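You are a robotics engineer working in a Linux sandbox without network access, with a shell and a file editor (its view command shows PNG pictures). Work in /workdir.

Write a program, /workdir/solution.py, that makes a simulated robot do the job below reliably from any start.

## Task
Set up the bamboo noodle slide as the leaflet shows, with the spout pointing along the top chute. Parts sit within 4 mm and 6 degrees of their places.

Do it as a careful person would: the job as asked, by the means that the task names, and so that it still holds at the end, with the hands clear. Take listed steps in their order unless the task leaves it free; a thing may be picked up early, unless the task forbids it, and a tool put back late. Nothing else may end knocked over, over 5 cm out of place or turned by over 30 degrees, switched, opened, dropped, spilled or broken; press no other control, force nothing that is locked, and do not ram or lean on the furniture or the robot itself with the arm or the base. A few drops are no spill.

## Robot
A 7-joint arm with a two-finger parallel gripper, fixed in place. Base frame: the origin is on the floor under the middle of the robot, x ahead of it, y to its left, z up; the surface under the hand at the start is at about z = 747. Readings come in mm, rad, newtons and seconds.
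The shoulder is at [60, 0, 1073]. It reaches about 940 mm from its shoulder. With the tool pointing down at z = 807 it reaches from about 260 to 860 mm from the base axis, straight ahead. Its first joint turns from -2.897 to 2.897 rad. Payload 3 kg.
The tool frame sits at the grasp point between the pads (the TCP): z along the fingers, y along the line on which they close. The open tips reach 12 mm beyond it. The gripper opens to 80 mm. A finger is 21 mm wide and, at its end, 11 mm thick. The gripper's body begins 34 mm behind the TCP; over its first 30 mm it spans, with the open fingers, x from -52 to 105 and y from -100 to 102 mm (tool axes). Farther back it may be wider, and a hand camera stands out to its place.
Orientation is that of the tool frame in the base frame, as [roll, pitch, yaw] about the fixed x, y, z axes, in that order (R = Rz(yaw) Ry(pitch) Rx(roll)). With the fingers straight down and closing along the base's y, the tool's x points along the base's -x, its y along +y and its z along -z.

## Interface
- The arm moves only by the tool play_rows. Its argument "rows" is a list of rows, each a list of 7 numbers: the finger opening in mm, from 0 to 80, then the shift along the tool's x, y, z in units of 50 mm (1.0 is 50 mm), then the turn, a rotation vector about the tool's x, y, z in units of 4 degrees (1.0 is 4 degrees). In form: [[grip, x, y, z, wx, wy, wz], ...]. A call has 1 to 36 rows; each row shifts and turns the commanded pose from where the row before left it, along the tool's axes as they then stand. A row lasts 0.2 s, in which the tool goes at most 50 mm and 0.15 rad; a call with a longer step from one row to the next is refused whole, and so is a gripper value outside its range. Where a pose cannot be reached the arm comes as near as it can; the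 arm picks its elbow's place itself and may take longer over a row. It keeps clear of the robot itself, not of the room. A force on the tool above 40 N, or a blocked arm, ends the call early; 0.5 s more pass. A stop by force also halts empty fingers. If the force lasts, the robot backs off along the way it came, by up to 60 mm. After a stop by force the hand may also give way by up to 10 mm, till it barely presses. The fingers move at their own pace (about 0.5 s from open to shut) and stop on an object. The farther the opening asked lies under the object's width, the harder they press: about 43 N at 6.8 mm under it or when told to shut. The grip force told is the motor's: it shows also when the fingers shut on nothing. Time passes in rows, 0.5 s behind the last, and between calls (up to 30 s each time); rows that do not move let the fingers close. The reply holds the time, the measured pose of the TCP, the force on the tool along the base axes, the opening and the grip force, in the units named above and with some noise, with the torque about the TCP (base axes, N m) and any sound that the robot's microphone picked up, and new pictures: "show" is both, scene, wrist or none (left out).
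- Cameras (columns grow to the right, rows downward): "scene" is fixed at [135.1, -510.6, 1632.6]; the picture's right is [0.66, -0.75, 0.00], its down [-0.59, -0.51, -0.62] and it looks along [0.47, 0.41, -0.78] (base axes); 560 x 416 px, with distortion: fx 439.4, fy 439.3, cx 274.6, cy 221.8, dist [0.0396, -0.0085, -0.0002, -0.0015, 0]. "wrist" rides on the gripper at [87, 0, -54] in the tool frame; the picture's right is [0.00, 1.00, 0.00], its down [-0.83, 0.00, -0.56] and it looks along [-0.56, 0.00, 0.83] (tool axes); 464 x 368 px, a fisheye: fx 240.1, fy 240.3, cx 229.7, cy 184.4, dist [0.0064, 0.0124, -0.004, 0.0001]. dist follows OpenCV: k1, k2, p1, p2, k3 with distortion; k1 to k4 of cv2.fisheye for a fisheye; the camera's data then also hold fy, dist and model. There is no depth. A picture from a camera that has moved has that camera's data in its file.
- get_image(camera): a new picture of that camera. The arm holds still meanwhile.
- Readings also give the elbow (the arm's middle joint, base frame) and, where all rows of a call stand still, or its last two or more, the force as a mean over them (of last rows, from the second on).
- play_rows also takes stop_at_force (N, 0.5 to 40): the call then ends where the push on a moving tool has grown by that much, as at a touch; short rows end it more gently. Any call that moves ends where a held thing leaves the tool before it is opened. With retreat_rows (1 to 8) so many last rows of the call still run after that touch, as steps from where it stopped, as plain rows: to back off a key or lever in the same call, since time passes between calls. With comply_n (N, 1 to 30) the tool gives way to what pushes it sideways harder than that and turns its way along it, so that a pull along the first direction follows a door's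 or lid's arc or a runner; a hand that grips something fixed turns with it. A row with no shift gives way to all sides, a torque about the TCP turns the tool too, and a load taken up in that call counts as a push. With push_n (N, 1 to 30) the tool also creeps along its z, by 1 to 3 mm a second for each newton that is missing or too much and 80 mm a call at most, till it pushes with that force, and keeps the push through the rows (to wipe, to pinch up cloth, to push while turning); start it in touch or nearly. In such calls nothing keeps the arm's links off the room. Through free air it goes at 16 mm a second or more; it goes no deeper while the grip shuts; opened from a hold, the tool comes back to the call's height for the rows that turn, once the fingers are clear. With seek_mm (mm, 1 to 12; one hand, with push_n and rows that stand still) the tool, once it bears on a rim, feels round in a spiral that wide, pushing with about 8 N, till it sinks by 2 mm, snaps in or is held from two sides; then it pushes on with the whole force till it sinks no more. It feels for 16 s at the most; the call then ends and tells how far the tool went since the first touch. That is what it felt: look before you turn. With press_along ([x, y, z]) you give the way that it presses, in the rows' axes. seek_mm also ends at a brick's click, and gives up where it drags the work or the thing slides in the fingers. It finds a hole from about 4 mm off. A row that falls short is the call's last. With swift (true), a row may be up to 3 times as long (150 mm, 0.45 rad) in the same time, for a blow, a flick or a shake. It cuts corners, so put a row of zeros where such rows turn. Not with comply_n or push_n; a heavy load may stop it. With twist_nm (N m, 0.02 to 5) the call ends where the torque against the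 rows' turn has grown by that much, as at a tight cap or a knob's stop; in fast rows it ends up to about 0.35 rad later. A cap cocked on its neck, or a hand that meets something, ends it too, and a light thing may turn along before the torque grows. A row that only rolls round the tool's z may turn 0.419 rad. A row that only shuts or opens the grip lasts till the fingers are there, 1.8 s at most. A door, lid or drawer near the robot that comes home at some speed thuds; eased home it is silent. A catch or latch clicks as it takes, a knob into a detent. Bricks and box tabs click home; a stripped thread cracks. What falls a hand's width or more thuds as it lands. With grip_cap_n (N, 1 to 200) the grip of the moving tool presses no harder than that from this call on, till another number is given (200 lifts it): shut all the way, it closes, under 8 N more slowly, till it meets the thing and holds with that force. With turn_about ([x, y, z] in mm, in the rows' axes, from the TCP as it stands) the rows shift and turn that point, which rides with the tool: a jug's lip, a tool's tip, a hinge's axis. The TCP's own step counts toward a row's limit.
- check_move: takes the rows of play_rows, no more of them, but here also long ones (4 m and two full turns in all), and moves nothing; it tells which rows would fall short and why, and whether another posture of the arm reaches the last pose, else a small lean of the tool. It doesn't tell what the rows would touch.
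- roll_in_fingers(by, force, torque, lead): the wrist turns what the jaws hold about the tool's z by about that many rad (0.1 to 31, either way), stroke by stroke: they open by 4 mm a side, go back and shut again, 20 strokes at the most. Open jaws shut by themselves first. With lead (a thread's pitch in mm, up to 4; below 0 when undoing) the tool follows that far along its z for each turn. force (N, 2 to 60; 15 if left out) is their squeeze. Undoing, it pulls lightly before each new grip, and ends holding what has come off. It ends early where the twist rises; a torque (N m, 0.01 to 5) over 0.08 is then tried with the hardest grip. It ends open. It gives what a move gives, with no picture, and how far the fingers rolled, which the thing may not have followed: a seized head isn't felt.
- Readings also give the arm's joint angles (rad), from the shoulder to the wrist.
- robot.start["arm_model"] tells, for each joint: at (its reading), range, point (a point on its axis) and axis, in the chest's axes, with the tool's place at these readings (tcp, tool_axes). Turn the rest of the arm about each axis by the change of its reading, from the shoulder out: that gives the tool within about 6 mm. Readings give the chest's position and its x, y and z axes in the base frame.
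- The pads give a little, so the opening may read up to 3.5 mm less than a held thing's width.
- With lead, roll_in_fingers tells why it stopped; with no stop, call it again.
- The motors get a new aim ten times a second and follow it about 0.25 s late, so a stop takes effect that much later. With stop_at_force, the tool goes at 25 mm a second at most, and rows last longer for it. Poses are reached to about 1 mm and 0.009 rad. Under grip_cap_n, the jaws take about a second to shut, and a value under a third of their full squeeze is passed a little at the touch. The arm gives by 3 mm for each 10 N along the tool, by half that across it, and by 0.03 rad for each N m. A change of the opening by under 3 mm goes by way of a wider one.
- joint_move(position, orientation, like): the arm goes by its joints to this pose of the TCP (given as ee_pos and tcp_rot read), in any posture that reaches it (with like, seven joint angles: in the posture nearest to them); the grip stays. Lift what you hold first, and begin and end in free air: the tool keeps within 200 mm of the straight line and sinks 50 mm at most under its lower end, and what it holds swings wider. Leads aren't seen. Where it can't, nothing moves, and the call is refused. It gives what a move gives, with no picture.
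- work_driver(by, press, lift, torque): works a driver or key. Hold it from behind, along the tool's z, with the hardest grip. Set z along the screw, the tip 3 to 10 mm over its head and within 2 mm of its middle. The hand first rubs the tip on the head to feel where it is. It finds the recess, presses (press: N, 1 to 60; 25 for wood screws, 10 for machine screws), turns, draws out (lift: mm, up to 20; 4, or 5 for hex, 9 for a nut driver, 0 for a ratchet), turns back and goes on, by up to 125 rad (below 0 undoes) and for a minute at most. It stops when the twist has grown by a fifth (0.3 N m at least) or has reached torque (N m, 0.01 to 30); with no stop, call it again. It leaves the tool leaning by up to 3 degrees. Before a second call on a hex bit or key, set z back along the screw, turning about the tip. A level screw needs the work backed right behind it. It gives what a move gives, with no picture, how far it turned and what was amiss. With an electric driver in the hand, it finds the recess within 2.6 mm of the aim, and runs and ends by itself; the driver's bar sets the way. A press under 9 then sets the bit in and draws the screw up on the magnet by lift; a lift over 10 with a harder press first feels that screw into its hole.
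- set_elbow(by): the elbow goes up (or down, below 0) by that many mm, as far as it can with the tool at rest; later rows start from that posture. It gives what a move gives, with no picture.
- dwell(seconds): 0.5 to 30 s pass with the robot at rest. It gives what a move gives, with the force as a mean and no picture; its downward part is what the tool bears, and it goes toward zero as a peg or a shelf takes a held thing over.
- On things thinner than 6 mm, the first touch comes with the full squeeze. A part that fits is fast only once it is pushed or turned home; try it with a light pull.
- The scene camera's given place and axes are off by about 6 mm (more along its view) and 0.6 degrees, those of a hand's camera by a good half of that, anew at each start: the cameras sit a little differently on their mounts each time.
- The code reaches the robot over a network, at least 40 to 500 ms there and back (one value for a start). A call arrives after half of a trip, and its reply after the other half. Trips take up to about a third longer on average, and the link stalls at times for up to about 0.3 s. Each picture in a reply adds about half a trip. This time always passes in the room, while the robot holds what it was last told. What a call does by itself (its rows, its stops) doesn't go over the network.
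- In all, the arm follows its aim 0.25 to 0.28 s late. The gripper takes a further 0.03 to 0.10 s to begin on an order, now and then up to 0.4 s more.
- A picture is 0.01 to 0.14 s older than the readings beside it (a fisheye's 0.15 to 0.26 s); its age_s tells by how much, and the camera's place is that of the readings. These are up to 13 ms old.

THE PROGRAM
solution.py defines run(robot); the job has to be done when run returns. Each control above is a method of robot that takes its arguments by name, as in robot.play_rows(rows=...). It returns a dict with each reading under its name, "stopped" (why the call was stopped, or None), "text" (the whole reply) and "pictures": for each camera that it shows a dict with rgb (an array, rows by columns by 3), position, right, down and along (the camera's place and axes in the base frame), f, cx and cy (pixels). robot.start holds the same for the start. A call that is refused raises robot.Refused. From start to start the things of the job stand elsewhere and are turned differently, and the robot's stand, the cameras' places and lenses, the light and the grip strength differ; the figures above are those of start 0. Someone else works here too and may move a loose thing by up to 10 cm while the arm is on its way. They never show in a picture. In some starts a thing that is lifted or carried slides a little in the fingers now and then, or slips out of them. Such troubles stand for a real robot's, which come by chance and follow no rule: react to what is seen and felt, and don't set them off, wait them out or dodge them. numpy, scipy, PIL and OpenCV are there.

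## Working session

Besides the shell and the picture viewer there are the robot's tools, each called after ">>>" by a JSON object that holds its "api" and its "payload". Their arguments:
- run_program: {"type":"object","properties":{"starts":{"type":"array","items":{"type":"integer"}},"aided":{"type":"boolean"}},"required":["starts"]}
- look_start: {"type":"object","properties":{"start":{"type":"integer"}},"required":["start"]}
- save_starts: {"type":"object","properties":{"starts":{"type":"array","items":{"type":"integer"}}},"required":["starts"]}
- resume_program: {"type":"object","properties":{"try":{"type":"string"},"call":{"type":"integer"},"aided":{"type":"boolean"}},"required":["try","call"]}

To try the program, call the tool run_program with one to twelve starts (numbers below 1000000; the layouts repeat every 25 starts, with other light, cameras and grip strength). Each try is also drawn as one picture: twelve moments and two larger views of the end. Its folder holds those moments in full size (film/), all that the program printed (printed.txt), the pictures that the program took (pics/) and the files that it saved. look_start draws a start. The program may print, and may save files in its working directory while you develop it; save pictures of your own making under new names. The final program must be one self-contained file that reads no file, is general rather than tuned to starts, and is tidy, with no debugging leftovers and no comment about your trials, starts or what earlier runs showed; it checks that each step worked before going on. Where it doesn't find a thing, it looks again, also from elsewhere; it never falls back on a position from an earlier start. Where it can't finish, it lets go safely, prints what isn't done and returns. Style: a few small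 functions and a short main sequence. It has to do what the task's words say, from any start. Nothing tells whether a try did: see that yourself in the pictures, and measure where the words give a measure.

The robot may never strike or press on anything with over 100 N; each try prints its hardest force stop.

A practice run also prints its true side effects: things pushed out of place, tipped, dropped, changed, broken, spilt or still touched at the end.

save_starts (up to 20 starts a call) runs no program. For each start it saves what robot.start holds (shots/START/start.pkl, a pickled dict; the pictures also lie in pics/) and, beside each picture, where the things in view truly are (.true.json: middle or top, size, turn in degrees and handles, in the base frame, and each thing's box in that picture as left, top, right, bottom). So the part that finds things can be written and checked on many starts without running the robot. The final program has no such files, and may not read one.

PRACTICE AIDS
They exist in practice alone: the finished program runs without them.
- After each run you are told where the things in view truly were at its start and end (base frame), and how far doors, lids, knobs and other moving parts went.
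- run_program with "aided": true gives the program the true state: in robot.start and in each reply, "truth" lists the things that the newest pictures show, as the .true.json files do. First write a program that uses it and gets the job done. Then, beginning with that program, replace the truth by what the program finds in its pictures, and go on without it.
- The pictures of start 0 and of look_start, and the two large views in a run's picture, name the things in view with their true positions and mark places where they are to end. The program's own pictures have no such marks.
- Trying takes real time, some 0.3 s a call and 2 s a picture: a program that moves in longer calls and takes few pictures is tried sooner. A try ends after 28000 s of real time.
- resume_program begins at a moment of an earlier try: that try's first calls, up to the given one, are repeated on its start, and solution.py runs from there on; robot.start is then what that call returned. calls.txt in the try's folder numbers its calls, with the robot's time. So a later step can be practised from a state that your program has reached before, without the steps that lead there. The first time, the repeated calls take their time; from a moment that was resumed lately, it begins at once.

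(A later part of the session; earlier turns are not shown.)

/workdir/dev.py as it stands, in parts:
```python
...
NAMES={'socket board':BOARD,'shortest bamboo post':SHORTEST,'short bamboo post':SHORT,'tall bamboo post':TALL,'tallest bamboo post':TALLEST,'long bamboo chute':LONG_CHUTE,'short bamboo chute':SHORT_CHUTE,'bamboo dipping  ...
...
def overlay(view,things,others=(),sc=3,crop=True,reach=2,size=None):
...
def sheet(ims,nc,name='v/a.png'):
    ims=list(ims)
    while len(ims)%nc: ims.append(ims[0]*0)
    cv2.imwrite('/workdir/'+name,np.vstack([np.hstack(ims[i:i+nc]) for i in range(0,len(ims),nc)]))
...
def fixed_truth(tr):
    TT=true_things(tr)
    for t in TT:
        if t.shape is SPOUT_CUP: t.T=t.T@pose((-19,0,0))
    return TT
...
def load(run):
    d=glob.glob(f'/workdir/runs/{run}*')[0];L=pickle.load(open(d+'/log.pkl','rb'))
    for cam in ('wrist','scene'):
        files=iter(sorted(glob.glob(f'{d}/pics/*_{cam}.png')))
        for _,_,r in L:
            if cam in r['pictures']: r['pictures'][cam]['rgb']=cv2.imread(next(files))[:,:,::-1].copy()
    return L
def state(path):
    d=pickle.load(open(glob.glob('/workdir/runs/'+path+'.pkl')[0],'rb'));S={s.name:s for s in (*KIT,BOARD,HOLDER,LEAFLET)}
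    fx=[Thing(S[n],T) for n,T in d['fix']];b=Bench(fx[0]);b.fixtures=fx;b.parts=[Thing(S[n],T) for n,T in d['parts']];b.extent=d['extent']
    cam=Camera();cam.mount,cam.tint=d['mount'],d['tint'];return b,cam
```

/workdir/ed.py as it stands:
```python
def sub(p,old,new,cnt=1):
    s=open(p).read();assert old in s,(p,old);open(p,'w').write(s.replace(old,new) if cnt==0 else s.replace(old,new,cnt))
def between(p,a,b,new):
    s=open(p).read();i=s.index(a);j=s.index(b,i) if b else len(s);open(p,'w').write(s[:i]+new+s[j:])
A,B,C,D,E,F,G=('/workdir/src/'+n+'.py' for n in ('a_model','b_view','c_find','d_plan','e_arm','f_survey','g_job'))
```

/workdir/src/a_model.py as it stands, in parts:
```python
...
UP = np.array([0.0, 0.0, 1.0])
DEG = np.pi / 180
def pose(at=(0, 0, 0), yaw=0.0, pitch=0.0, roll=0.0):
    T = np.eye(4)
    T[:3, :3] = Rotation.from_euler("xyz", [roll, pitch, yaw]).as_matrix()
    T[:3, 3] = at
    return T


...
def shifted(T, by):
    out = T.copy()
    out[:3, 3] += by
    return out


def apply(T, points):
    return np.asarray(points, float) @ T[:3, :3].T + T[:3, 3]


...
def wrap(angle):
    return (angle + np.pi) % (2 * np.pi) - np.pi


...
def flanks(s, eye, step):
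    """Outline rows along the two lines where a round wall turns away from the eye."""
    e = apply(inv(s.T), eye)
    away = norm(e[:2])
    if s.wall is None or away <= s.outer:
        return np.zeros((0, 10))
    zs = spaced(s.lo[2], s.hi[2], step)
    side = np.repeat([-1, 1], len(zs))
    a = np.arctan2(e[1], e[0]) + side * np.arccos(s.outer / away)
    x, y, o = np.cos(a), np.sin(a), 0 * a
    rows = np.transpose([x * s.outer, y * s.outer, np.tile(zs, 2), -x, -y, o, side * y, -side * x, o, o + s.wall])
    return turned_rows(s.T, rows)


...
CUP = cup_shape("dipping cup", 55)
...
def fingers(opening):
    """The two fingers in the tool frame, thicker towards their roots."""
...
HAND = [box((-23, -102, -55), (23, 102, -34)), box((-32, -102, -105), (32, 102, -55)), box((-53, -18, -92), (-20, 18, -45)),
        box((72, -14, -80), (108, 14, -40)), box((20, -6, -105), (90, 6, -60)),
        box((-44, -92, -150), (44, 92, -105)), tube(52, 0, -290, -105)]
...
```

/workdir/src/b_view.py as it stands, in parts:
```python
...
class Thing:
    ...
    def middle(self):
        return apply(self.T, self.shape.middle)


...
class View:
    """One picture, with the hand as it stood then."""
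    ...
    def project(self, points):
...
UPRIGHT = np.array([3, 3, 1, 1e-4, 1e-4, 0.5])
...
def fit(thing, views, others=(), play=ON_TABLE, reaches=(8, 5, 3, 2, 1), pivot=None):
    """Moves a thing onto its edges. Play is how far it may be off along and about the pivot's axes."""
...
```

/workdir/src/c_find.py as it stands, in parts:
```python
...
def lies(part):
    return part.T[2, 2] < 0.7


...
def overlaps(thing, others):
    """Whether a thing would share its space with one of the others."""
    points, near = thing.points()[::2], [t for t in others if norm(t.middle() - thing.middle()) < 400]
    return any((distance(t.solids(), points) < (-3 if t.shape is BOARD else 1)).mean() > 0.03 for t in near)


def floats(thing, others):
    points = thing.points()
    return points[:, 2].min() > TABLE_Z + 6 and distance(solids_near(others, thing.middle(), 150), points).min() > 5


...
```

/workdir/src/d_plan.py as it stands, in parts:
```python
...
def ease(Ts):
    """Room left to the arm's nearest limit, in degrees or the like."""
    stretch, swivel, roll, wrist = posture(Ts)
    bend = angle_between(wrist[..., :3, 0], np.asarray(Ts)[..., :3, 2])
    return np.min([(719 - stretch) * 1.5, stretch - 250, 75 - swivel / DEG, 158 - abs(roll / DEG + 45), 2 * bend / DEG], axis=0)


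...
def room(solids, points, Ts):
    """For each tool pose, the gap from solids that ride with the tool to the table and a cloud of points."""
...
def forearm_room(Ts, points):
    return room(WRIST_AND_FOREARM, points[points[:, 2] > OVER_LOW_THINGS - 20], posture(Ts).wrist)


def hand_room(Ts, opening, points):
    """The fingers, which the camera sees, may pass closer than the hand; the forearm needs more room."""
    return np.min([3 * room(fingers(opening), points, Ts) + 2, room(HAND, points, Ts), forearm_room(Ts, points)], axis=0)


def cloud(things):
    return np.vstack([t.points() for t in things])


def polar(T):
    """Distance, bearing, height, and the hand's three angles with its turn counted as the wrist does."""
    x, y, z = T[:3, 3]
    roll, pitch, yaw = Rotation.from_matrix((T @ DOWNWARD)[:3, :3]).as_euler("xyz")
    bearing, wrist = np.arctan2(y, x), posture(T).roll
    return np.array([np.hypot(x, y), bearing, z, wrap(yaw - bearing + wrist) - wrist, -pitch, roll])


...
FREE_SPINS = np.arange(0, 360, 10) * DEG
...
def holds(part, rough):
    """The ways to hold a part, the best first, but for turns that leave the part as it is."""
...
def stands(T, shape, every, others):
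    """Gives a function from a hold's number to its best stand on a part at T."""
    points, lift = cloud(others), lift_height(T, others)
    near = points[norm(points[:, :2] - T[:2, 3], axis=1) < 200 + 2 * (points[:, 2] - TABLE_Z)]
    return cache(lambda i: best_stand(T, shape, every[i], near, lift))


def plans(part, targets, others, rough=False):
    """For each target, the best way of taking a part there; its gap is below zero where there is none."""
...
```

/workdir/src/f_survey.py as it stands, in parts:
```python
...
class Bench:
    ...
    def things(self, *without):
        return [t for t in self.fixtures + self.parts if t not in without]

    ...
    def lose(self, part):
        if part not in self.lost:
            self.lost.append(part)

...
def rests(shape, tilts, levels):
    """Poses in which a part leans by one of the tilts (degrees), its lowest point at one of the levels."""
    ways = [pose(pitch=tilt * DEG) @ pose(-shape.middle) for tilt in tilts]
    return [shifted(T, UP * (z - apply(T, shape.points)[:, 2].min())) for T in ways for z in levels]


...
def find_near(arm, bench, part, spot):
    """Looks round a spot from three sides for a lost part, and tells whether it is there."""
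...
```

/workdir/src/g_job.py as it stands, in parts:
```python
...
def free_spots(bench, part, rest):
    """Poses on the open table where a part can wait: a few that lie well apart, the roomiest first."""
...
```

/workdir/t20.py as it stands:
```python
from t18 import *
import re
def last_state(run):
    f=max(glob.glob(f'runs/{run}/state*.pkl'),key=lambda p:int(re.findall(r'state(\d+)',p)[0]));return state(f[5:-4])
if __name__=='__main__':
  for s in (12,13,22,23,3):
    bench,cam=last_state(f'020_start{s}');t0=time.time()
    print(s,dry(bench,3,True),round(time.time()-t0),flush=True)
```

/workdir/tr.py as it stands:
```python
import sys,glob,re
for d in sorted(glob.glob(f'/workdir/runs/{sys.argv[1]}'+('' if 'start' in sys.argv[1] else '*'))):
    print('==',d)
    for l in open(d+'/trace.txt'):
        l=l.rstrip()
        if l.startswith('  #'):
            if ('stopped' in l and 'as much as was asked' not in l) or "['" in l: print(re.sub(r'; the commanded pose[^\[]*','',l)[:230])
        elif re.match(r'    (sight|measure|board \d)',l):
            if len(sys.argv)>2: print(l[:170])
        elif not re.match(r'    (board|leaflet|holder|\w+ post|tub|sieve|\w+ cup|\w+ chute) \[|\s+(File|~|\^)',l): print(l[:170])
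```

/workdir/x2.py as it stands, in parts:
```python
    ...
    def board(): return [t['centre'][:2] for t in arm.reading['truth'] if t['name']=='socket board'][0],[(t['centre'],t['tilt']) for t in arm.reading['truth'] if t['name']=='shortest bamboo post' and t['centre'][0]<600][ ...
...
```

>>> {"api": "run_program", "payload": {"starts": [3,20,23,12,13,17,18,22], "aided": true}}

```text
start 3: the program ran to its end; ended at 444 s after 138 calls; force stops 0; side effects: none; picture: runs/021_start3/film.png
truly, at the start (base frame, mm): socket board middle [559.0, 165.0, 760.0], turned -88.0 degrees; shortest bamboo post middle [748.0, 382.0, 782.0], turned -16.0 degrees; shortest bamboo post middle [776.0, -124.0, 782.0], turned -43.0 degrees; short bamboo post middle [742.0, 136.0, 809.0], turned -94.0 degrees; short bamboo post middle [729.0, -32.0, 809.0], turned -94.0 degrees; tall bamboo post middle [755.0, 303.0, 832.0], turned -94.0 degrees; tall bamboo post middle [738.0, 80.0, 832.0], turned -94.0 degrees; tallest bamboo post middle [747.0, 192.0, 857.0], turned -94.0 degrees; long bamboo chute middle [563.0, 435.0, 777.0], turned -2.0 degrees; short bamboo chute middle [631.0, 657.0, 776.0], turned -27.0 degrees; long bamboo chute middle [650.0, 548.0, 777.0], turned 179.0 degrees; bamboo dipping cup middle [533.0, -283.0, 774.0], turned -152.0 degrees; bamboo dipping cup middle [455.0, -267.0, 774.0], turned 83.0 degrees; bamboo spout cup middle [699.0, -367.0, 786.0], turned -95.0 degrees; small cedar tub middle [486.0, -138.0, 772.0], turned -60.0 degrees; woven noodle sieve middle [671.0, -164.0, 768.0], turned -100.0 degrees
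truly, at the end (base frame, mm): socket board middle [559.0, 165.0, 760.0], turned -88.0 degrees; shortest bamboo post middle [748.0, 382.0, 782.0], turned -16.0 degrees; shortest bamboo post middle [776.0, -124.0, 782.0], turned -43.0 degrees; short bamboo post middle [742.0, 136.0, 809.0], turned -94.0 degrees; short bamboo post middle [729.0, -32.0, 809.0], turned -94.0 degrees; tall bamboo post middle [755.0, 303.0, 832.0], turned -94.0 degrees; tall bamboo post middle [738.0, 80.0, 832.0], turned -94.0 degrees; tallest bamboo post middle [747.0, 192.0, 857.0], turned -94.0 degrees; long bamboo chute middle [563.0, 435.0, 777.0], turned -2.0 degrees; short bamboo chute middle [631.0, 657.0, 776.0], turned -27.0 degrees; long bamboo chute middle [650.0, 548.0, 777.0], turned 179.0 degrees; bamboo dipping cup middle [592.0, 56.0, 800.0], turned -164.0 degrees; bamboo dipping cup middle [455.0, -267.0, 774.0], turned 83.0 degrees; bamboo spout cup middle [699.0, -367.0, 786.0], turned -95.0 degrees; woven noodle sieve middle [500.0, 287.0, 798.0], turned -58.0 degrees
Trying again: dropped on purpose
Trying again: the dipping cup isn't where it was
Trying again: stopped in row 15: the held thing left the tool; the commanded pose is now the measured one
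Trying again: dropped on purpose
Stopped: the dipping cup wasn't found. Not set up: dipping cup, dipping cup, shortest post, shortest post, short post, short post, tall post, tall post, tallest post, long chute, short chute, long chute, spout cup.
cpu 132

start 20: the program ran to its end; ended at 547 s after 192 calls; force stops 0; side effects: none; picture: runs/021_start20/film.png
truly, at the start (base frame, mm): socket board middle [336.0, 461.0, 760.0], turned -49.0 degrees; shortest bamboo post middle [446.0, 727.0, 782.0], turned 53.0 degrees; shortest bamboo post middle [648.0, 475.0, 782.0], turned -123.0 degrees; short bamboo post middle [461.0, 602.0, 809.0], turned -45.0 degrees; short bamboo post middle [580.0, 484.0, 809.0], turned -45.0 degrees; tall bamboo post middle [342.0, 721.0, 832.0], turned -45.0 degrees; tall bamboo post middle [501.0, 563.0, 832.0], turned -45.0 degrees; tallest bamboo post middle [421.0, 642.0, 857.0], turned -45.0 degrees; long bamboo chute middle [178.0, 685.0, 777.0], turned 43.0 degrees; short bamboo chute middle [112.0, 728.0, 776.0], turned -135.0 degrees; long bamboo chute middle [-47.0, 817.0, 777.0], turned 176.0 degrees; bamboo dipping cup middle [737.0, 168.0, 774.0], turned 11.0 degrees; bamboo dipping cup middle [492.0, 181.0, 774.0], turned 40.0 degrees; bamboo spout cup middle [709.0, 294.0, 786.0], turned 38.0 degrees; small cedar tub middle [614.0, 137.0, 772.0], turned 38.0 degrees; woven noodle sieve middle [605.0, 336.0, 768.0], turned -45.0 degrees
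truly, at the end (base frame, mm): socket board middle [336.0, 461.0, 760.0], turned -49.0 degrees; shortest bamboo post middle [349.0, 339.0, 790.0], turned 83.0 degrees; shortest bamboo post middle [270.0, 429.0, 790.0], turned -53.0 degrees; short bamboo post middle [420.0, 342.0, 813.0], turned 175.0 degrees; short bamboo post middle [480.0, 395.0, 813.0], turned 6.0 degrees; tall bamboo post middle [342.0, 721.0, 832.0], turned -45.0 degrees; tall bamboo post middle [416.0, 505.0, 786.0], turned 123.0 degrees; tallest bamboo post middle [570.0, 133.0, 853.0], turned -92.0 degrees; long bamboo chute middle [178.0, 685.0, 777.0], turned 43.0 degrees; short bamboo chute middle [112.0, 728.0, 776.0], turned -135.0 degrees; long bamboo chute middle [-47.0, 817.0, 777.0], turned 176.0 degrees; bamboo dipping cup middle [378.0, 418.0, 782.0], turned 104.0 degrees; bamboo dipping cup middle [325.0, 477.0, 782.0], turned 40.0 degrees; bamboo spout cup middle [709.0, 294.0, 786.0], turned 38.0 degrees; small cedar tub middle [212.0, 519.0, 780.0], turned 102.0 degrees; woven noodle sieve middle [212.0, 518.0, 798.0], turned -1.0 degrees
Trying again: dropped on purpose
Trying again: dropped on purpose
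Trying again: dropped on purpose
Stopped: no way to grip the tall post. Not set up: tall post, tall post, tallest post, long chute, short chute, long chute, spout cup.
cpu 144

start 23: the program ran to its end; ended at 280 s after 92 calls; force stops 0; side effects: none; picture: runs/021_start23/film.png
truly, at the start (base frame, mm): socket board middle [556.0, 78.0, 760.0], turned -89.0 degrees; shortest bamboo post middle [857.0, 212.0, 782.0], turned 25.0 degrees; shortest bamboo post middle [752.0, -133.0, 782.0], turned 79.0 degrees; short bamboo post middle [752.0, 103.0, 809.0], turned -91.0 degrees; short bamboo post middle [748.0, -64.0, 809.0], turned -91.0 degrees; tall bamboo post middle [756.0, 271.0, 832.0], turned -91.0 degrees; tall bamboo post middle [751.0, 48.0, 832.0], turned -91.0 degrees; tallest bamboo post middle [753.0, 159.0, 857.0], turned -91.0 degrees; long bamboo chute middle [709.0, 363.0, 777.0], turned 7.0 degrees; short bamboo chute middle [653.0, 623.0, 776.0], turned -170.0 degrees; long bamboo chute middle [647.0, 473.0, 777.0], turned 5.0 degrees; bamboo dipping cup middle [477.0, -312.0, 774.0], turned -85.0 degrees; bamboo dipping cup middle [669.0, -356.0, 774.0], turned -91.0 degrees; bamboo spout cup middle [530.0, -395.0, 786.0], turned -174.0 degrees; small cedar tub middle [494.0, -206.0, 772.0], turned 78.0 degrees; woven noodle sieve middle [688.0, -237.0, 768.0], turned -74.0 degrees
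truly, at the end (base frame, mm): socket board middle [556.0, 78.0, 760.0], turned -89.0 degrees; shortest bamboo post middle [857.0, 212.0, 782.0], turned 25.0 degrees; shortest bamboo post middle [467.0, 113.0, 786.0], turned 47.0 degrees; short bamboo post middle [752.0, 103.0, 809.0], turned -91.0 degrees; short bamboo post middle [748.0, -64.0, 809.0], turned -91.0 degrees; tall bamboo post middle [756.0, 271.0, 832.0], turned -91.0 degrees; tall bamboo post middle [751.0, 48.0, 832.0], turned -91.0 degrees; tallest bamboo post middle [753.0, 159.0, 857.0], turned -91.0 degrees; long bamboo chute middle [709.0, 363.0, 777.0], turned 7.0 degrees; short bamboo chute middle [653.0, 623.0, 776.0], turned -170.0 degrees; long bamboo chute middle [647.0, 473.0, 777.0], turned 5.0 degrees; bamboo dipping cup middle [560.0, 17.0, 782.0], turned -15.0 degrees; bamboo dipping cup middle [559.0, 98.0, 782.0], turned -81.0 degrees; bamboo spout cup middle [530.0, -395.0, 786.0], turned -174.0 degrees; small cedar tub middle [500.0, 202.0, 780.0], turned 127.0 degrees; woven noodle sieve middle [499.0, 202.0, 798.0], turned -22.0 degrees
Trying again: dropped on purpose
Stopped: no way to grip the shortest post. Not set up: shortest post, shortest post, short post, short post, tall post, tall post, tallest post, long chute, short chute, long chute, spout cup.
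cpu 84

start 12: the program ran to its end; ended at 542 s after 158 calls; force stops 0; side effects: none; picture: runs/021_start12/film.png
truly, at the start (base frame, mm): socket board middle [394.0, 399.0, 760.0], turned -48.0 degrees; shortest bamboo post middle [632.0, 561.0, 782.0], turned -24.0 degrees; shortest bamboo post middle [536.0, 717.0, 782.0], turned -8.0 degrees; short bamboo post middle [527.0, 519.0, 809.0], turned -47.0 degrees; short bamboo post middle [641.0, 396.0, 809.0], turned -47.0 degrees; tall bamboo post middle [413.0, 642.0, 832.0], turned -47.0 degrees; tall bamboo post middle [565.0, 478.0, 832.0], turned -47.0 degrees; tallest bamboo post middle [489.0, 560.0, 857.0], turned -47.0 degrees; long bamboo chute middle [226.0, 609.0, 777.0], turned 47.0 degrees; short bamboo chute middle [171.0, 691.0, 776.0], turned -142.0 degrees; long bamboo chute middle [143.0, 793.0, 777.0], turned -142.0 degrees; bamboo dipping cup middle [662.0, 20.0, 774.0], turned 144.0 degrees; bamboo dipping cup middle [680.0, 231.0, 774.0], turned 36.0 degrees; bamboo spout cup middle [854.0, 181.0, 786.0], turned -97.0 degrees; small cedar tub middle [591.0, 131.0, 772.0], turned 59.0 degrees; woven noodle sieve middle [776.0, 63.0, 768.0], turned -52.0 degrees
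truly, at the end (base frame, mm): socket board middle [394.0, 399.0, 760.0], turned -48.0 degrees; shortest bamboo post middle [632.0, 561.0, 782.0], turned -24.0 degrees; shortest bamboo post middle [536.0, 717.0, 782.0], turned -8.0 degrees; short bamboo post middle [527.0, 519.0, 809.0], turned -47.0 degrees; short bamboo post middle [641.0, 396.0, 809.0], turned -47.0 degrees; tall bamboo post middle [413.0, 642.0, 832.0], turned -47.0 degrees; tall bamboo post middle [565.0, 478.0, 832.0], turned -47.0 degrees; tallest bamboo post middle [489.0, 560.0, 857.0], turned -47.0 degrees; long bamboo chute middle [226.0, 609.0, 777.0], turned 47.0 degrees; short bamboo chute middle [171.0, 691.0, 776.0], turned -142.0 degrees; long bamboo chute middle [143.0, 793.0, 777.0], turned -142.0 degrees; bamboo dipping cup middle [662.0, 20.0, 774.0], turned 144.0 degrees; bamboo dipping cup middle [686.0, 225.0, 774.0], turned 30.0 degrees; bamboo spout cup middle [854.0, 181.0, 786.0], turned -97.0 degrees; small cedar tub middle [270.0, 456.0, 780.0], turned 115.0 degrees; woven noodle sieve middle [627.0, 278.0, 768.0], turned -33.0 degrees
Trying again: dropped on purpose
Trying again: dropped on purpose
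Trying again: dropped on purpose
Stopped: the dipping cup wasn't found. Not set up: sieve, dipping cup, dipping cup, shortest post, shortest post, short post, short post, tall post, tall post, tallest post, long chute, short chute, long chute, spout cup.
cpu 164

start 13: the program ran to its end; ended at 422 s after 134 calls; force stops 0; side effects: none; picture: runs/021_start13/film.png
truly, at the start (base frame, mm): socket board middle [399.0, 415.0, 760.0], turned -49.0 degrees; shortest bamboo post middle [617.0, 523.0, 782.0], turned 93.0 degrees; shortest bamboo post middle [492.0, 683.0, 782.0], turned -46.0 degrees; short bamboo post middle [532.0, 532.0, 809.0], turned -45.0 degrees; short bamboo post middle [651.0, 413.0, 809.0], turned -45.0 degrees; tall bamboo post middle [413.0, 651.0, 832.0], turned -45.0 degrees; tall bamboo post middle [571.0, 492.0, 832.0], turned -45.0 degrees; tallest bamboo post middle [492.0, 571.0, 857.0], turned -45.0 degrees; long bamboo chute middle [254.0, 641.0, 777.0], turned 45.0 degrees; short bamboo chute middle [218.0, 716.0, 776.0], turned -127.0 degrees; long bamboo chute middle [99.0, 749.0, 777.0], turned -136.0 degrees; bamboo dipping cup middle [887.0, 155.0, 774.0], turned 159.0 degrees; bamboo dipping cup middle [605.0, 234.0, 774.0], turned 43.0 degrees; bamboo spout cup middle [590.0, 117.0, 786.0], turned -122.0 degrees; small cedar tub middle [658.0, 35.0, 772.0], turned 136.0 degrees; woven noodle sieve middle [737.0, 175.0, 768.0], turned -125.0 degrees
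truly, at the end (base frame, mm): socket board middle [399.0, 415.0, 760.0], turned -49.0 degrees; shortest bamboo post middle [617.0, 523.0, 782.0], turned 93.0 degrees; shortest bamboo post middle [492.0, 683.0, 782.0], turned -46.0 degrees; short bamboo post middle [532.0, 532.0, 809.0], turned -45.0 degrees; short bamboo post middle [651.0, 413.0, 809.0], turned -45.0 degrees; tall bamboo post middle [413.0, 651.0, 832.0], turned -45.0 degrees; tall bamboo post middle [571.0, 492.0, 832.0], turned -45.0 degrees; tallest bamboo post middle [492.0, 571.0, 857.0], turned -45.0 degrees; long bamboo chute middle [254.0, 641.0, 777.0], turned 45.0 degrees; short bamboo chute middle [218.0, 716.0, 776.0], turned -127.0 degrees; long bamboo chute middle [99.0, 749.0, 777.0], turned -136.0 degrees; bamboo dipping cup middle [389.0, 432.0, 782.0], turned -32.0 degrees; bamboo dipping cup middle [490.0, 340.0, 800.0], turned 64.0 degrees; bamboo spout cup middle [590.0, 117.0, 786.0], turned -122.0 degrees; small cedar tub middle [276.0, 474.0, 780.0], turned -154.0 degrees; woven noodle sieve middle [276.0, 473.0, 798.0], turned -74.0 degrees
Trying again: dropped on purpose
Trying again: dropped on purpose
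Stopped: the dipping cup wasn't found. Not set up: dipping cup, shortest post, shortest post, short post, short post, tall post, tall post, tallest post, long chute, short chute, long chute, spout cup.
cpu 109

start 17: the program ran to its end; ended at 513 s after 143 calls; force stops 0; side effects: none; picture: runs/021_start17/film.png
truly, at the start (base frame, mm): socket board middle [618.0, 140.0, 760.0], turned -84.0 degrees; shortest bamboo post middle [819.0, 471.0, 782.0], turned -116.0 degrees; shortest bamboo post middle [878.0, 133.0, 782.0], turned -115.0 degrees; short bamboo post middle [816.0, 148.0, 809.0], turned -90.0 degrees; short bamboo post middle [814.0, -20.0, 809.0], turned -90.0 degrees; tall bamboo post middle [817.0, 316.0, 832.0], turned -90.0 degrees; tall bamboo post middle [815.0, 92.0, 832.0], turned -90.0 degrees; tallest bamboo post middle [816.0, 204.0, 857.0], turned -90.0 degrees; long bamboo chute middle [634.0, 415.0, 777.0], turned 1.0 degrees; short bamboo chute middle [630.0, 514.0, 776.0], turned -180.0 degrees; long bamboo chute middle [712.0, 621.0, 777.0], turned 7.0 degrees; bamboo dipping cup middle [517.0, -196.0, 774.0], turned 172.0 degrees; bamboo dipping cup middle [697.0, -362.0, 774.0], turned 7.0 degrees; bamboo spout cup middle [795.0, -307.0, 786.0], turned -119.0 degrees; small cedar tub middle [616.0, -152.0, 772.0], turned -93.0 degrees; woven noodle sieve middle [755.0, -159.0, 768.0], turned 5.0 degrees
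truly, at the end (base frame, mm): socket board middle [618.0, 140.0, 760.0], turned -84.0 degrees; shortest bamboo post middle [546.0, 152.0, 790.0], turned -46.0 degrees; shortest bamboo post middle [878.0, 133.0, 782.0], turned -115.0 degrees; short bamboo post middle [683.0, -111.0, 760.0], turned 143.0 degrees; short bamboo post middle [814.0, -20.0, 809.0], turned -90.0 degrees; tall bamboo post middle [817.0, 316.0, 832.0], turned -90.0 degrees; tall bamboo post middle [692.0, -172.0, 828.0], turned -112.0 degrees; tallest bamboo post middle [575.0, -224.0, 853.0], turned -126.0 degrees; long bamboo chute middle [634.0, 415.0, 777.0], turned 1.0 degrees; short bamboo chute middle [630.0, 514.0, 776.0], turned -180.0 degrees; long bamboo chute middle [712.0, 621.0, 777.0], turned 7.0 degrees; bamboo dipping cup middle [618.0, 159.0, 782.0], turned -178.0 degrees; bamboo dipping cup middle [627.0, 81.0, 782.0], turned 68.0 degrees; bamboo spout cup middle [795.0, -307.0, 786.0], turned -119.0 degrees; small cedar tub middle [550.0, 258.0, 780.0], turned -43.0 degrees; woven noodle sieve middle [549.0, 257.0, 798.0], turned 47.0 degrees
Trying again: dropped on purpose
Stopped: no way to grip the short post. Not set up: shortest post, short post, short post, tall post, tall post, tallest post, long chute, short chute, long chute, spout cup.
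cpu 145

start 18: the program ran to its end; ended at 637 s after 254 calls; force stops 0; side effects: none; picture: runs/021_start18/film.png
truly, at the start (base frame, mm): socket board middle [360.0, 451.0, 760.0], turned -42.0 degrees; shortest bamboo post middle [392.0, 755.0, 782.0], turned 21.0 degrees; shortest bamboo post middle [556.0, 638.0, 782.0], turned -32.0 degrees; short bamboo post middle [496.0, 567.0, 809.0], turned -45.0 degrees; short bamboo post middle [615.0, 448.0, 809.0], turned -45.0 degrees; tall bamboo post middle [378.0, 686.0, 832.0], turned -45.0 degrees; tall bamboo post middle [536.0, 527.0, 832.0], turned -45.0 degrees; tallest bamboo post middle [457.0, 607.0, 857.0], turned -45.0 degrees; long bamboo chute middle [231.0, 676.0, 777.0], turned 46.0 degrees; short bamboo chute middle [147.0, 699.0, 776.0], turned -135.0 degrees; long bamboo chute middle [15.0, 776.0, 777.0], turned -174.0 degrees; bamboo dipping cup middle [635.0, 199.0, 774.0], turned 135.0 degrees; bamboo dipping cup middle [740.0, 137.0, 774.0], turned -137.0 degrees; bamboo spout cup middle [767.0, 240.0, 786.0], turned 32.0 degrees; small cedar tub middle [505.0, 182.0, 772.0], turned 140.0 degrees; woven noodle sieve middle [664.0, 339.0, 768.0], turned -146.0 degrees
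truly, at the end (base frame, mm): socket board middle [360.0, 451.0, 760.0], turned -42.0 degrees; shortest bamboo post middle [388.0, 333.0, 790.0], turned 120.0 degrees; shortest bamboo post middle [299.0, 413.0, 790.0], turned 179.0 degrees; short bamboo post middle [512.0, 403.0, 813.0], turned -105.0 degrees; short bamboo post middle [458.0, 343.0, 813.0], turned -15.0 degrees; tall bamboo post middle [366.0, 547.0, 836.0], turned -34.0 degrees; tall bamboo post middle [455.0, 467.0, 836.0], turned -45.0 degrees; tallest bamboo post middle [283.0, 621.0, 861.0], turned -36.0 degrees; long bamboo chute middle [411.0, 506.0, 935.0], turned -42.0 degrees; short bamboo chute middle [485.0, 373.0, 888.0], turned -132.0 degrees; long bamboo chute middle [342.0, 373.0, 843.0], turned 138.0 degrees; bamboo dipping cup middle [348.0, 467.0, 782.0], turned 144.0 degrees; bamboo dipping cup middle [407.0, 413.0, 782.0], turned -98.0 degrees; bamboo spout cup middle [296.0, 607.0, 994.0], turned -44.0 degrees; small cedar tub middle [230.0, 494.0, 780.0], turned -170.0 degrees; woven noodle sieve middle [231.0, 493.0, 798.0], turned -86.0 degrees
The slide is set up.
cpu 108

start 22: the program ran to its end; ended at 326 s after 116 calls; force stops 0; side effects: none; picture: runs/021_start22/film.png
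truly, at the start (base frame, mm): socket board middle [392.0, 404.0, 760.0], turned -42.0 degrees; shortest bamboo post middle [350.0, 759.0, 782.0], turned -148.0 degrees; shortest bamboo post middle [543.0, 647.0, 782.0], turned -163.0 degrees; short bamboo post middle [522.0, 531.0, 809.0], turned -48.0 degrees; short bamboo post middle [635.0, 407.0, 809.0], turned -48.0 degrees; tall bamboo post middle [408.0, 655.0, 832.0], turned -48.0 degrees; tall bamboo post middle [559.0, 489.0, 832.0], turned -48.0 degrees; tallest bamboo post middle [484.0, 572.0, 857.0], turned -48.0 degrees; long bamboo chute middle [224.0, 602.0, 777.0], turned 43.0 degrees; short bamboo chute middle [75.0, 803.0, 776.0], turned -128.0 degrees; long bamboo chute middle [133.0, 686.0, 777.0], turned -142.0 degrees; bamboo dipping cup middle [888.0, 123.0, 774.0], turned -70.0 degrees; bamboo dipping cup middle [706.0, -46.0, 774.0], turned 88.0 degrees; bamboo spout cup middle [797.0, 82.0, 786.0], turned 152.0 degrees; small cedar tub middle [604.0, 211.0, 772.0], turned -147.0 degrees; woven noodle sieve middle [749.0, 302.0, 768.0], turned 171.0 degrees
truly, at the end (base frame, mm): socket board middle [392.0, 404.0, 760.0], turned -42.0 degrees; shortest bamboo post middle [390.0, 762.0, 760.0], turned -87.0 degrees; shortest bamboo post middle [543.0, 647.0, 782.0], turned -163.0 degrees; short bamboo post middle [522.0, 531.0, 809.0], turned -48.0 degrees; short bamboo post middle [635.0, 407.0, 809.0], turned -48.0 degrees; tall bamboo post middle [408.0, 655.0, 832.0], turned -48.0 degrees; tall bamboo post middle [559.0, 489.0, 832.0], turned -48.0 degrees; tallest bamboo post middle [484.0, 572.0, 857.0], turned -48.0 degrees; long bamboo chute middle [224.0, 602.0, 777.0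], turned 43.0 degrees; short bamboo chute middle [75.0, 803.0, 776.0], turned -128.0 degrees; long bamboo chute middle [133.0, 686.0, 777.0], turned -142.0 degrees; bamboo dipping cup middle [439.0, 365.0, 782.0], turned 90.0 degrees; bamboo dipping cup middle [380.0, 418.0, 782.0], turned 118.0 degrees; bamboo spout cup middle [604.0, 65.0, 786.0], turned 99.0 degrees; small cedar tub middle [263.0, 448.0, 780.0], turned -106.0 degrees; woven noodle sieve middle [263.0, 447.0, 798.0], turned -155.0 degrees
Trying again: dropped on purpose
Trying again: dropped on purpose
Stopped: no way to grip the shortest post. Not set up: shortest post, shortest post, short post, short post, tall post, tall post, tallest post, long chute, short chute, long chute, spout cup.
cpu 103
```

```bash
cd /workdir; python tr.py 021 | grep -B1 -E "^(==|DROP|FIND|MISHAP|CARRY.*lying)" | grep -E "^(==|DROP|FIND|MISHAP|CARRY.*lying)"| grep -v purpose | cut -c1-190
```

```text
== /workdir/runs/021_start12
DROP tub 9 of 17 foot height 90
FIND #35 tub found [108   7  25] est-true [ 1.4  1.  -0.8] tilt 0.0/0
DROP sieve 6 of 24 foot height 92
FIND #66 sieve found [376  89  11] est-true [ 0.8  0.8 -0.4] tilt 19.7/20
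DROP sieve 6 of 22 foot height 112
FIND #83 sieve found [246  94  -1] est-true [ 1.6  1.  -0.6] tilt 0.0/0
FIND #89 dipping cup lost [([462, -54, 27], 0), ([325, 100, 27], 0)] [316 100   0] est-true [-5.9  6.5  0.5] tilt 0.0/0
FIND #107 dipping cup found [461 -52   1] est-true [1.1 1.7 1.1] tilt 0.0/0
FIND #113 dipping cup found [324 104  -2] est-true [ 1.6  2.9 -1.1] tilt 0.0/0
FIND #119 dipping cup lost [([462, -54, 27], 0), ([325, 101, 27], 0)] [461 -52   1] est-true [1.1 1.7 1.1] tilt 0.0/0
FIND #137 dipping cup lost [([462, -54, 27], 0), ([325, 101, 27], 0)] [461 -52   1] est-true [1.1 1.7 1.1] tilt 0.0/0
FIND #157 dipping cup lost [([462, -54, 27], 0), ([325, 101, 27], 0)] [461 -52   1] est-true [1.1 1.7 1.1] tilt 0.0/0
== /workdir/runs/021_start13
DROP tub 14 of 22 foot height 117
FIND #35 tub found [106  20  26] est-true [-0.8 -1.3 -0.1] tilt 0.0/0
DROP dipping cup 7 of 9 foot height 93
FIND #95 dipping cup lost [([-20, 5, 35], 0), ([116, 21, 53], 0)] [116  21  93] est-true [-0.4 -0.4 67.5] tilt 0.0/0
FIND #113 dipping cup lost [([-20, 5, 35], 0), ([116, 21, 53], 0)] [116  21  93] est-true [-0.4 -0.4 67.5] tilt 0.0/0
FIND #133 dipping cup lost [([-20, 5, 35], 0), ([116, 21, 53], 0)] [116  21  93] est-true [-0.4 -0.4 67.5] tilt 0.0/0
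== /workdir/runs/021_start17
DROP short post 9 of 14 foot height 93
FIND #142 short post found [214  77  15] est-true [-0.9  0.7  0.6] tilt 91.8/90
== /workdir/runs/021_start18
== /workdir/runs/021_start20
DROP tub 2 of 20 foot height 93
FIND #35 tub found [425  -3   0] est-true [ 1.1  0.8 -0.4] tilt 0.0/0
DROP tall post 2 of 6 foot height 92
FIND #174 tall post found [ 32 192   4] est-true [ 1.4  1.7 -0.3] tilt 0.0/0
DROP tall post 4 of 6 foot height 92
FIND #191 tall post found [ 30 170  40] est-true [ 0.2  1.4 -0.8] tilt 91.3/90
== /workdir/runs/021_start22
DROP sieve 12 of 20 foot height 93
FIND #48 sieve found [95  1 26] est-true [1.5 0.4 0.1] tilt 0.0/0
DROP shortest post 2 of 19 foot height 88
FIND #115 shortest post found [-267  238   12] est-true [ 1.4  0.1 -0.9] tilt 89.8/90
== /workdir/runs/021_start23
DROP shortest post 16 of 17 foot height 92
FIND #91 shortest post found [-14 -63  35] est-true [-0.1  1.5 -4.4] tilt 90.0/89
== /workdir/runs/021_start3
DROP sieve 11 of 19 foot height 91
FIND #48 sieve found [96 22 26] est-true [ 0.  -0.8 -0.1] tilt 0.0/0
MISHAP the dipping cup isn't where it was (last fit 0.02/158)
FIND #70 dipping cup found [392 -11   0] est-true [ 0.2 -1.   0.4] tilt 0.0/0
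MISHAP stopped in row 15: the held thing left the tool; the commanded pose is now the measured one (last fit 0.94/161)
FIND #84 dipping cup found [109  28  25] est-true [-0.6 -1.5 -0.2] tilt 0.0/0
DROP dipping cup 1 of 6 foot height 73
FIND #101 dipping cup lost [([109, 29, 53], 0), ([426, -121, 27], 0)] [109  29  74] est-true [ 0.2 -0.2 48.6] tilt 0.1/0
FIND #119 dipping cup lost [([109, 29, 53], 0), ([426, -121, 27], 0)] [109  29  74] est-true [ 0.2 -0.2 48.6] tilt 0.1/0
FIND #137 dipping cup lost [([109, 29, 53], 0), ([426, -121, 27], 0)] [109  29  74] est-true [ 0.2 -0.2 48.6] tilt 0.1/0
```

```bash
cd /workdir && cat > t24.py <<'E'
from t20 import *
import dev
def refind(run,end,name,at,verbose=True):
    L=load(run);c0=max(c for c in (int(re.findall(r'state(\d+)',p)[0]) for p in glob.glob(f'runs/{run}/state*.pkl')) if c<end)
    bench,cam=state(f'{run}/state{c0}');R=[r for n,k,r in L[c0+1:end+1] if 'wrist' in r['pictures']];V=[View(r,'wrist',cam) for r in R]
    at=apply(bench.board.T,at);part=min((t for t in bench.parts if t.shape.name==name),key=lambda t:norm(t.T[:3,3]-at));bench.lose(part)
    dev.look_at=lambda *a:V;s0=dev.settle
    def s1(t,*a):
        f=s0(t,*a)
        if verbose: print('    ',apply(inv(bench.board.T),f.thing.T[:3,3]).round(),np.degrees(np.arccos(f.thing.T[2,2])).round(),round(f.support,2),f.count,round(f.merit))
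        return f
    dev.settle=s1
    t0=time.time();ok=find_near(None,bench,part,part.middle());dev.settle=s0
    print(run,name,ok,part.middle(),np.degrees(np.arccos(part.T[2,2])).round(),[(t['centre'],t['tilt']) for t in R[-1]['truth'] if NAMES.get(t['name']) is part.shape],[t.shape.name for t in bench.lost],round(time.time()-t0),flush=True)
    return bench,V,R
if __name__=='__main__':
    bench,V,R=refind('021_start13',95,'dipping cup',(116,21,93))
    T=[t for t in fixed_truth(R[-1]['truth']) if t.shape is CUP];O=bench.things(*bench.lost)
    for t in T: f=fit(t,V,O,UPRIGHT);print(f.support,f.count,overlaps(f.thing,O),floats(f.thing,O))
    ims=[overlay(v,T,[],size=(400,300)) for v in V]
    bench,V,R=refind('021_start12',119,'dipping cup',(461,-52,1))
    T=[t for t in fixed_truth(R[-1]['truth']) if t.shape is CUP];O=bench.things(*bench.lost)
    for t in T: f=fit(t,V,O,UPRIGHT);print(f.support,f.count,overlaps(f.thing,O),floats(f.thing,O))
    sheet(ims+[overlay(v,T,[],size=(400,300)) for v in V],3)
E
python t24.py
```

```text
     [117.  21.  26.] 1.0 0.25 384 69
     [62.  2.  9.] 0.0 0.08 339 3
     [117.  22.  26.] 2.0 0.25 384 69
     [117.  21.  26.] 1.0 0.25 384 69
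     [117.  21.  26.] 1.0 0.25 384 70
     [117.  20.  81.] 179.0 0.25 384 69
     [117.  21.  26.] 1.0 0.25 384 69
     [117.  21.  26.] 1.0 0.25 384 69
     [117.  20.  81.] 179.0 0.25 384 69
     [117.  21.  26.] 1.0 0.25 384 69
021_start13 dipping cup False [489.62 339.62 867.55] 0.0 [([389.0, 432.0, 782.0], 0), ([490.0, 340.0, 800.0], 0)] ['dipping cup'] 15
0.8237871508008018 353 True False
0.25317464862100064 384 False False
     [463. -51.  -1.] 2.0 0.25 384 69
     [339.  52.  43.] 93.0 0.15 231 6
     [-19.   4.   8.] 0.0 0.06 130 1
     [58.  3.  8.] 0.0 0.07 97 1
     [463. -51.  -1.] 2.0 0.25 384 70
     [461. -53.  54.] 178.0 0.25 384 69
     [462. -51.  -1.] 2.0 0.25 384 69
     [463. -51.  -1.] 2.0 0.25 384 70
     [461. -53.  54.] 178.0 0.25 384 69
     [463. -51.  -1.] 2.0 0.25 384 70
     [463. -51.  -1.] 2.0 0.25 384 69
     [463. -51.  -1.] 2.0 0.25 384 69
021_start12 dipping cup False [663.09  21.66 775.05] 0.0 [([662.0, 20.0, 774.0], 0), ([686.0, 225.0, 774.0], 0)] ['dipping cup'] 15
0.24741184148316808 384 False False
0.8746208174126129 440 True False
```

View /workdir/v/a.png

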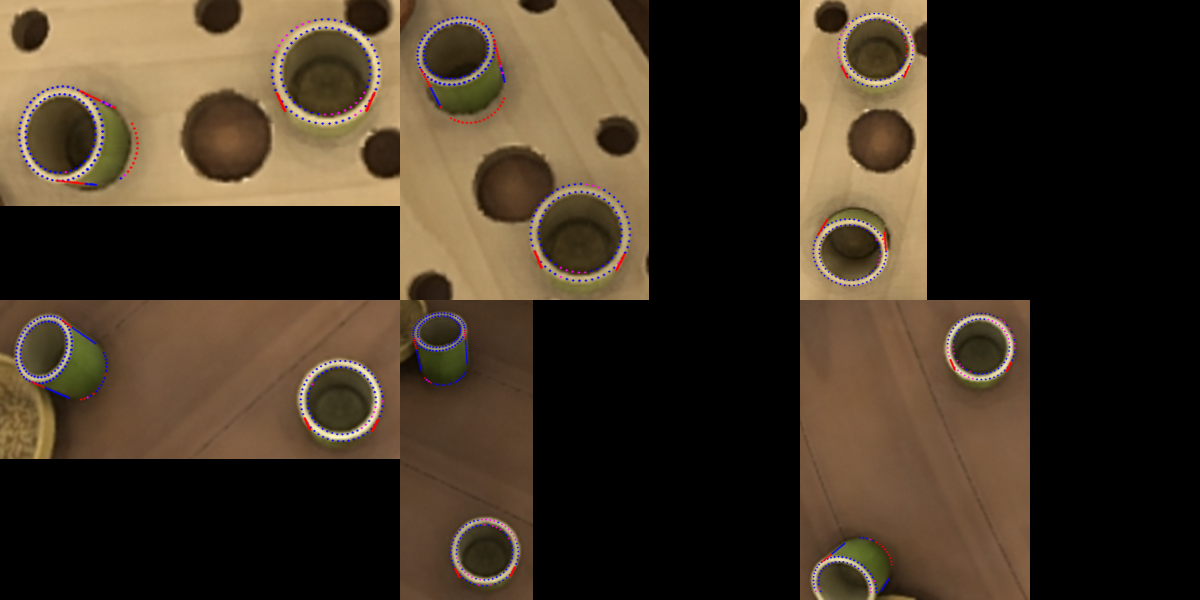

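```bash
cd /workdir && python - <<'X'
from ed import *
sub(A,'''    if s.wall is None or away <= s.outer:''','''    if s.wall is None or away - s.outer < 0.2 * abs(e[2] - s.hi[2]):''')
X
cat > t26.py <<'E'
from t20 import *
ims=[]
for run in ('021_start17','021_start20','021_start22','021_start23','020_start3'):
    L=load(run);bench,cam=last_state(run);part=[t for t in bench.parts if lies(t)][0]
    V=[View(r,'wrist',cam) for n,k,r in L if 'wrist' in r['pictures']][-3:]
    for v in V[1:2] if run[:3]=='021' else V[1:]:
        im=overlay(v,[part],[],sc=2,crop=False)[::-1,::-1];u=(v.project(part.middle())*2).astype(int);lo=np.clip(u-200,0,[528,336])
        ims.append(im[lo[1]:lo[1]+400,lo[0]:lo[0]+400][::-1,::-1])
    if run[:3]=='020': break
    others=bench.things(part);pts=cloud(others);best=[]
    for h in holds(part,True):
        tools=np.array([part.T@pose(yaw=a)@h.T for a in FREE_SPINS]);e=np.minimum(ease(tools),ease([shifted(t,UP*60) for t in tools]));ok=(e>14)&(tools[:,2,2]<-.55)
        if ok.any():
            g=hand_room(tools[ok],h.opening,pts);k=g.argmax();best.append((g[k],h,tools[ok][k]))
    best.sort(key=lambda b:-b[0]);print(run,len(best),norm(part.middle()[:2]))
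    for g,h,T in best[:3]: print('   ',h.T[:3,3],h.opening,g.round(),room(fingers(h.opening),pts,[T]),room(HAND,pts,[T]),forearm_room([T],pts),np.degrees(polar(T)[3:]).round())
sheet(ims,3)
E
python t26.py
```

```text
021_start17 60 690.9214767225216
    [-4.  0. 40.] 36.0 15.0 [4.24] [17.1] [30.] [ 61. -12.   0.]
    [-4.  0. 40.] 48.0 14.0 [4.11] [17.1] [30.] [ 61. -12.   0.]
    [-4.  0. 40.] 36.0 11.0 [2.94] [12.9] [30.] [ 61. -24.   0.]
021_start20 98 655.4616181369844
    [-4.    0.   15.83] 48.0 30.0 [11.92] [30.] [30.] [165.  -1.   0.]
    [-4.    0.   15.83] 48.0 30.0 [11.92] [30.] [30.] [-15.   1.  -0.]
    [-4.    0.   15.83] 48.0 30.0 [9.73] [30.] [30.] [165.  13.   0.]
021_start22 36 856.7590177185058
    [-4.   0.  16.5] 36.0 -8.0 [-3.24] [-4.03] [12.55] [-63.  14.  10.]
    [-4.   0.  16.5] 36.0 -8.0 [-3.24] [-0.09] [12.55] [117. -14. -10.]
    [-4.   0.  16.5] 48.0 -11.0 [-4.28] [-4.03] [12.55] [-63.  14.  10.]
021_start23 46 480.708542747995
    [-4.   0.  16.5] 48.0 1.0 [0.73] [1.09] [30.] [-55. -14.  -0.]
    [-4.   0.  16.5] 36.0 1.0 [0.73] [1.09] [30.] [-55. -14.  -0.]
    [-4.   0.  16.5] 48.0 0.0 [1.85] [0.46] [30.] [125.   0.   0.]
```

View /workdir/v/a.png

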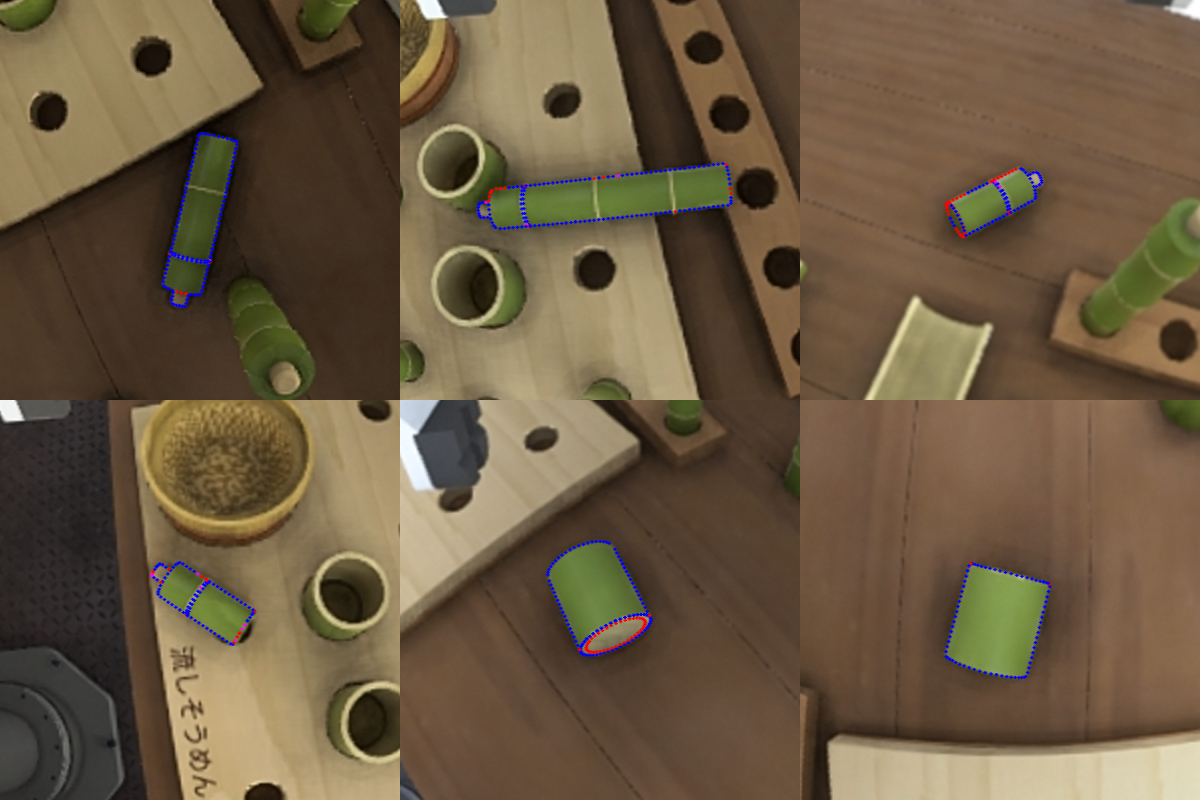

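```bash
cd /workdir && cat > t27.py <<'E'
from t20 import *
for run in ('021_start17','021_start20'):
    bench,cam=last_state(run);part=[t for t in bench.parts if lies(t)][0];others=bench.things(part);B=inv(bench.board.T)
    print(run,[(t.shape.name,apply(B,t.T[:3,3])[:2].round()) for t in others if apply(B,t.T[:3,3])[0]>200],'robot',apply(B,(0,0,747))[:2]);print(apply(B,np.c_[bench.extent[:,0],np.zeros(len(bench.extent))])[:,:2].round()[::3].tolist())
    rest=rests(part.shape,[90],[0])[0];S=free_spots(bench,part,rest);print(len(S))
    for m in islice(plans(part,S,others,True),14):
        p=Thing(part.shape,m.target);every=[h for h in holds(p,True) if h.T[2,2]<-.55 and h.opening<40];pk=stands(p.T,p.shape,every,others);pl=stands(pose((*p.T[:2,3],747)),p.shape,every,others)
        print(apply(B,p.middle())[:2].round(),round(norm(p.middle()[:2])),round(wrap(np.arctan2(p.T[1,2],p.T[0,2])-np.arctan2(p.T[1,3],p.T[0,3]))/DEG),round(m.gap),[round(pk(i).gap) if pk(i).tool is not None else None for i in range(len(every))],[round(pl(i).gap) if pl(i).tool is not None else None for i in range(len(every))])
E
python t27.py
```

```text
021_start17 [('leaflet', array([382., 249.])), ('tallest post', array([359., -80.])), ('tall post', array([319.,  40.])), ('spout cup', array([447., 139.]))] robot [  73.74 -628.56]
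[[591.0, 392.0], [252.0, 389.0], [-494.0, 217.0], [-491.0, 69.0], [-200.0, -120.0], [334.0, -158.0], [526.0, 10.0], [592.0, 251.0], [591.0, 390.0]]
21
[280. -80.] 586 0 10 [-27, -23, -24, -23, -22] [30, -12, -12, -22, -21]
[280. -80.] 586 49 -99 [-17, -16, -16, -16, -16] [30, 1, -7, -5, -4]
[440.   0.] 727 -48 -99 [None, None, None, -29, -16] [30, 27, 30, 30, 30]
[440.  40.] 762 94 7 [-24, -24, -24, -24, -20] [30, 30, 30, 30, 30]
[440.  40.] 762 -94 -99 [3, 8, 13, 13, 13] [30, 27, 25, 22, 17]
[400.   0.] 708 49 -99 [None, -29, -16, -17, -22] [30, 30, 30, 30, 30]
[440.   0.] 727 0 -99 [None, None, None, None, None] [30, 30, 30, 30, 30]
[360.   0.] 691 -49 -99 [None, -16, -8, -5, -2] [-20, -9, -15, -15, -11]
[320. 120.] 788 94 -99 [-37, -22, -22, -21, -12] [28, 27, 24, 22, 17]
[320. 120.] 788 -94 10 [-25, -25, -25, -24, -23] [3, -3, -13, -14, -21]
[320. 160.] 826 -48 2 [None, None, None, None, None] [5, -3, -12, -15, -24]
[360. 120.] 801 48 -99 [None, None, None, None, None] [30, 27, 25, 22, 17]
[280. 120.] 776 0 -99 [None, None, None, None, None] [27, -18, 4, -22, -18]
[280. 160.] 815 48 -99 [None, None, None, None, None] [-7, -10, -9, -7, -6]
021_start20 [('leaflet', array([229., 301.])), ('tallest post', array([400., -40.])), ('spout cup', array([371., 150.]))] robot [ 124.84 -557.73]
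[[441.0, 440.0], [21.0, 444.0], [-487.0, 14.0], [-589.0, -85.0], [-599.0, -164.0], [439.0, -55.0], [456.0, -47.0], [470.0, -34.0], [477.0, -17.0], [508.0, 113.0]]
13
[320.   0.] 591 0 7 [None, None, -14, -15, -14] [30, 30, -13, -14, -17]
[360.  40.] 642 -51 13 [-1, -2, -4, -6, -8] [24, 27, 29, 16, 19]
[400.  40.] 658 97 -99 [-28, -21, -15, -14, -10] [30, 30, 30, 30, 30]
[360.  40.] 642 -97 2 [-3, -5, -7, -8, -10] [30, 23, 19, 14, 11]
[280.  80.] 656 0 13 [None, None, None, None, None] [17, 17, 17, 17, 17]
[320.   0.] 591 51 13 [-10, -10, -9, -7, -6] [25, 30, -7, -12, -12]
[280. 120.] 695 50 5 [None, None, None, -16, -2] [17, 20, 16, 9, 2]
[320.  40.] 629 97 5 [-22, -22, -22, -19, -12] [19, 22, 24, 27, 22]
[280. 160.] 734 0 13 [None, None, None, None, None] [30, 23, 16, 18, 16]
[440.  80.] 711 0 -99 [None, None, None, None, None] [16, 19, 22, 22, 16]
[-440. -120.] 715 50 5 [None, None, None, None, None] [30, 30, 30, 30, 25]
[280. 200.] 773 -50 17 [None, None, None, None, None] [30, 30, 30, 30, 28]
[440. 160.] 784 0 10 [None, None, None, None, None] [27, 30, 17, 19, 21]
```

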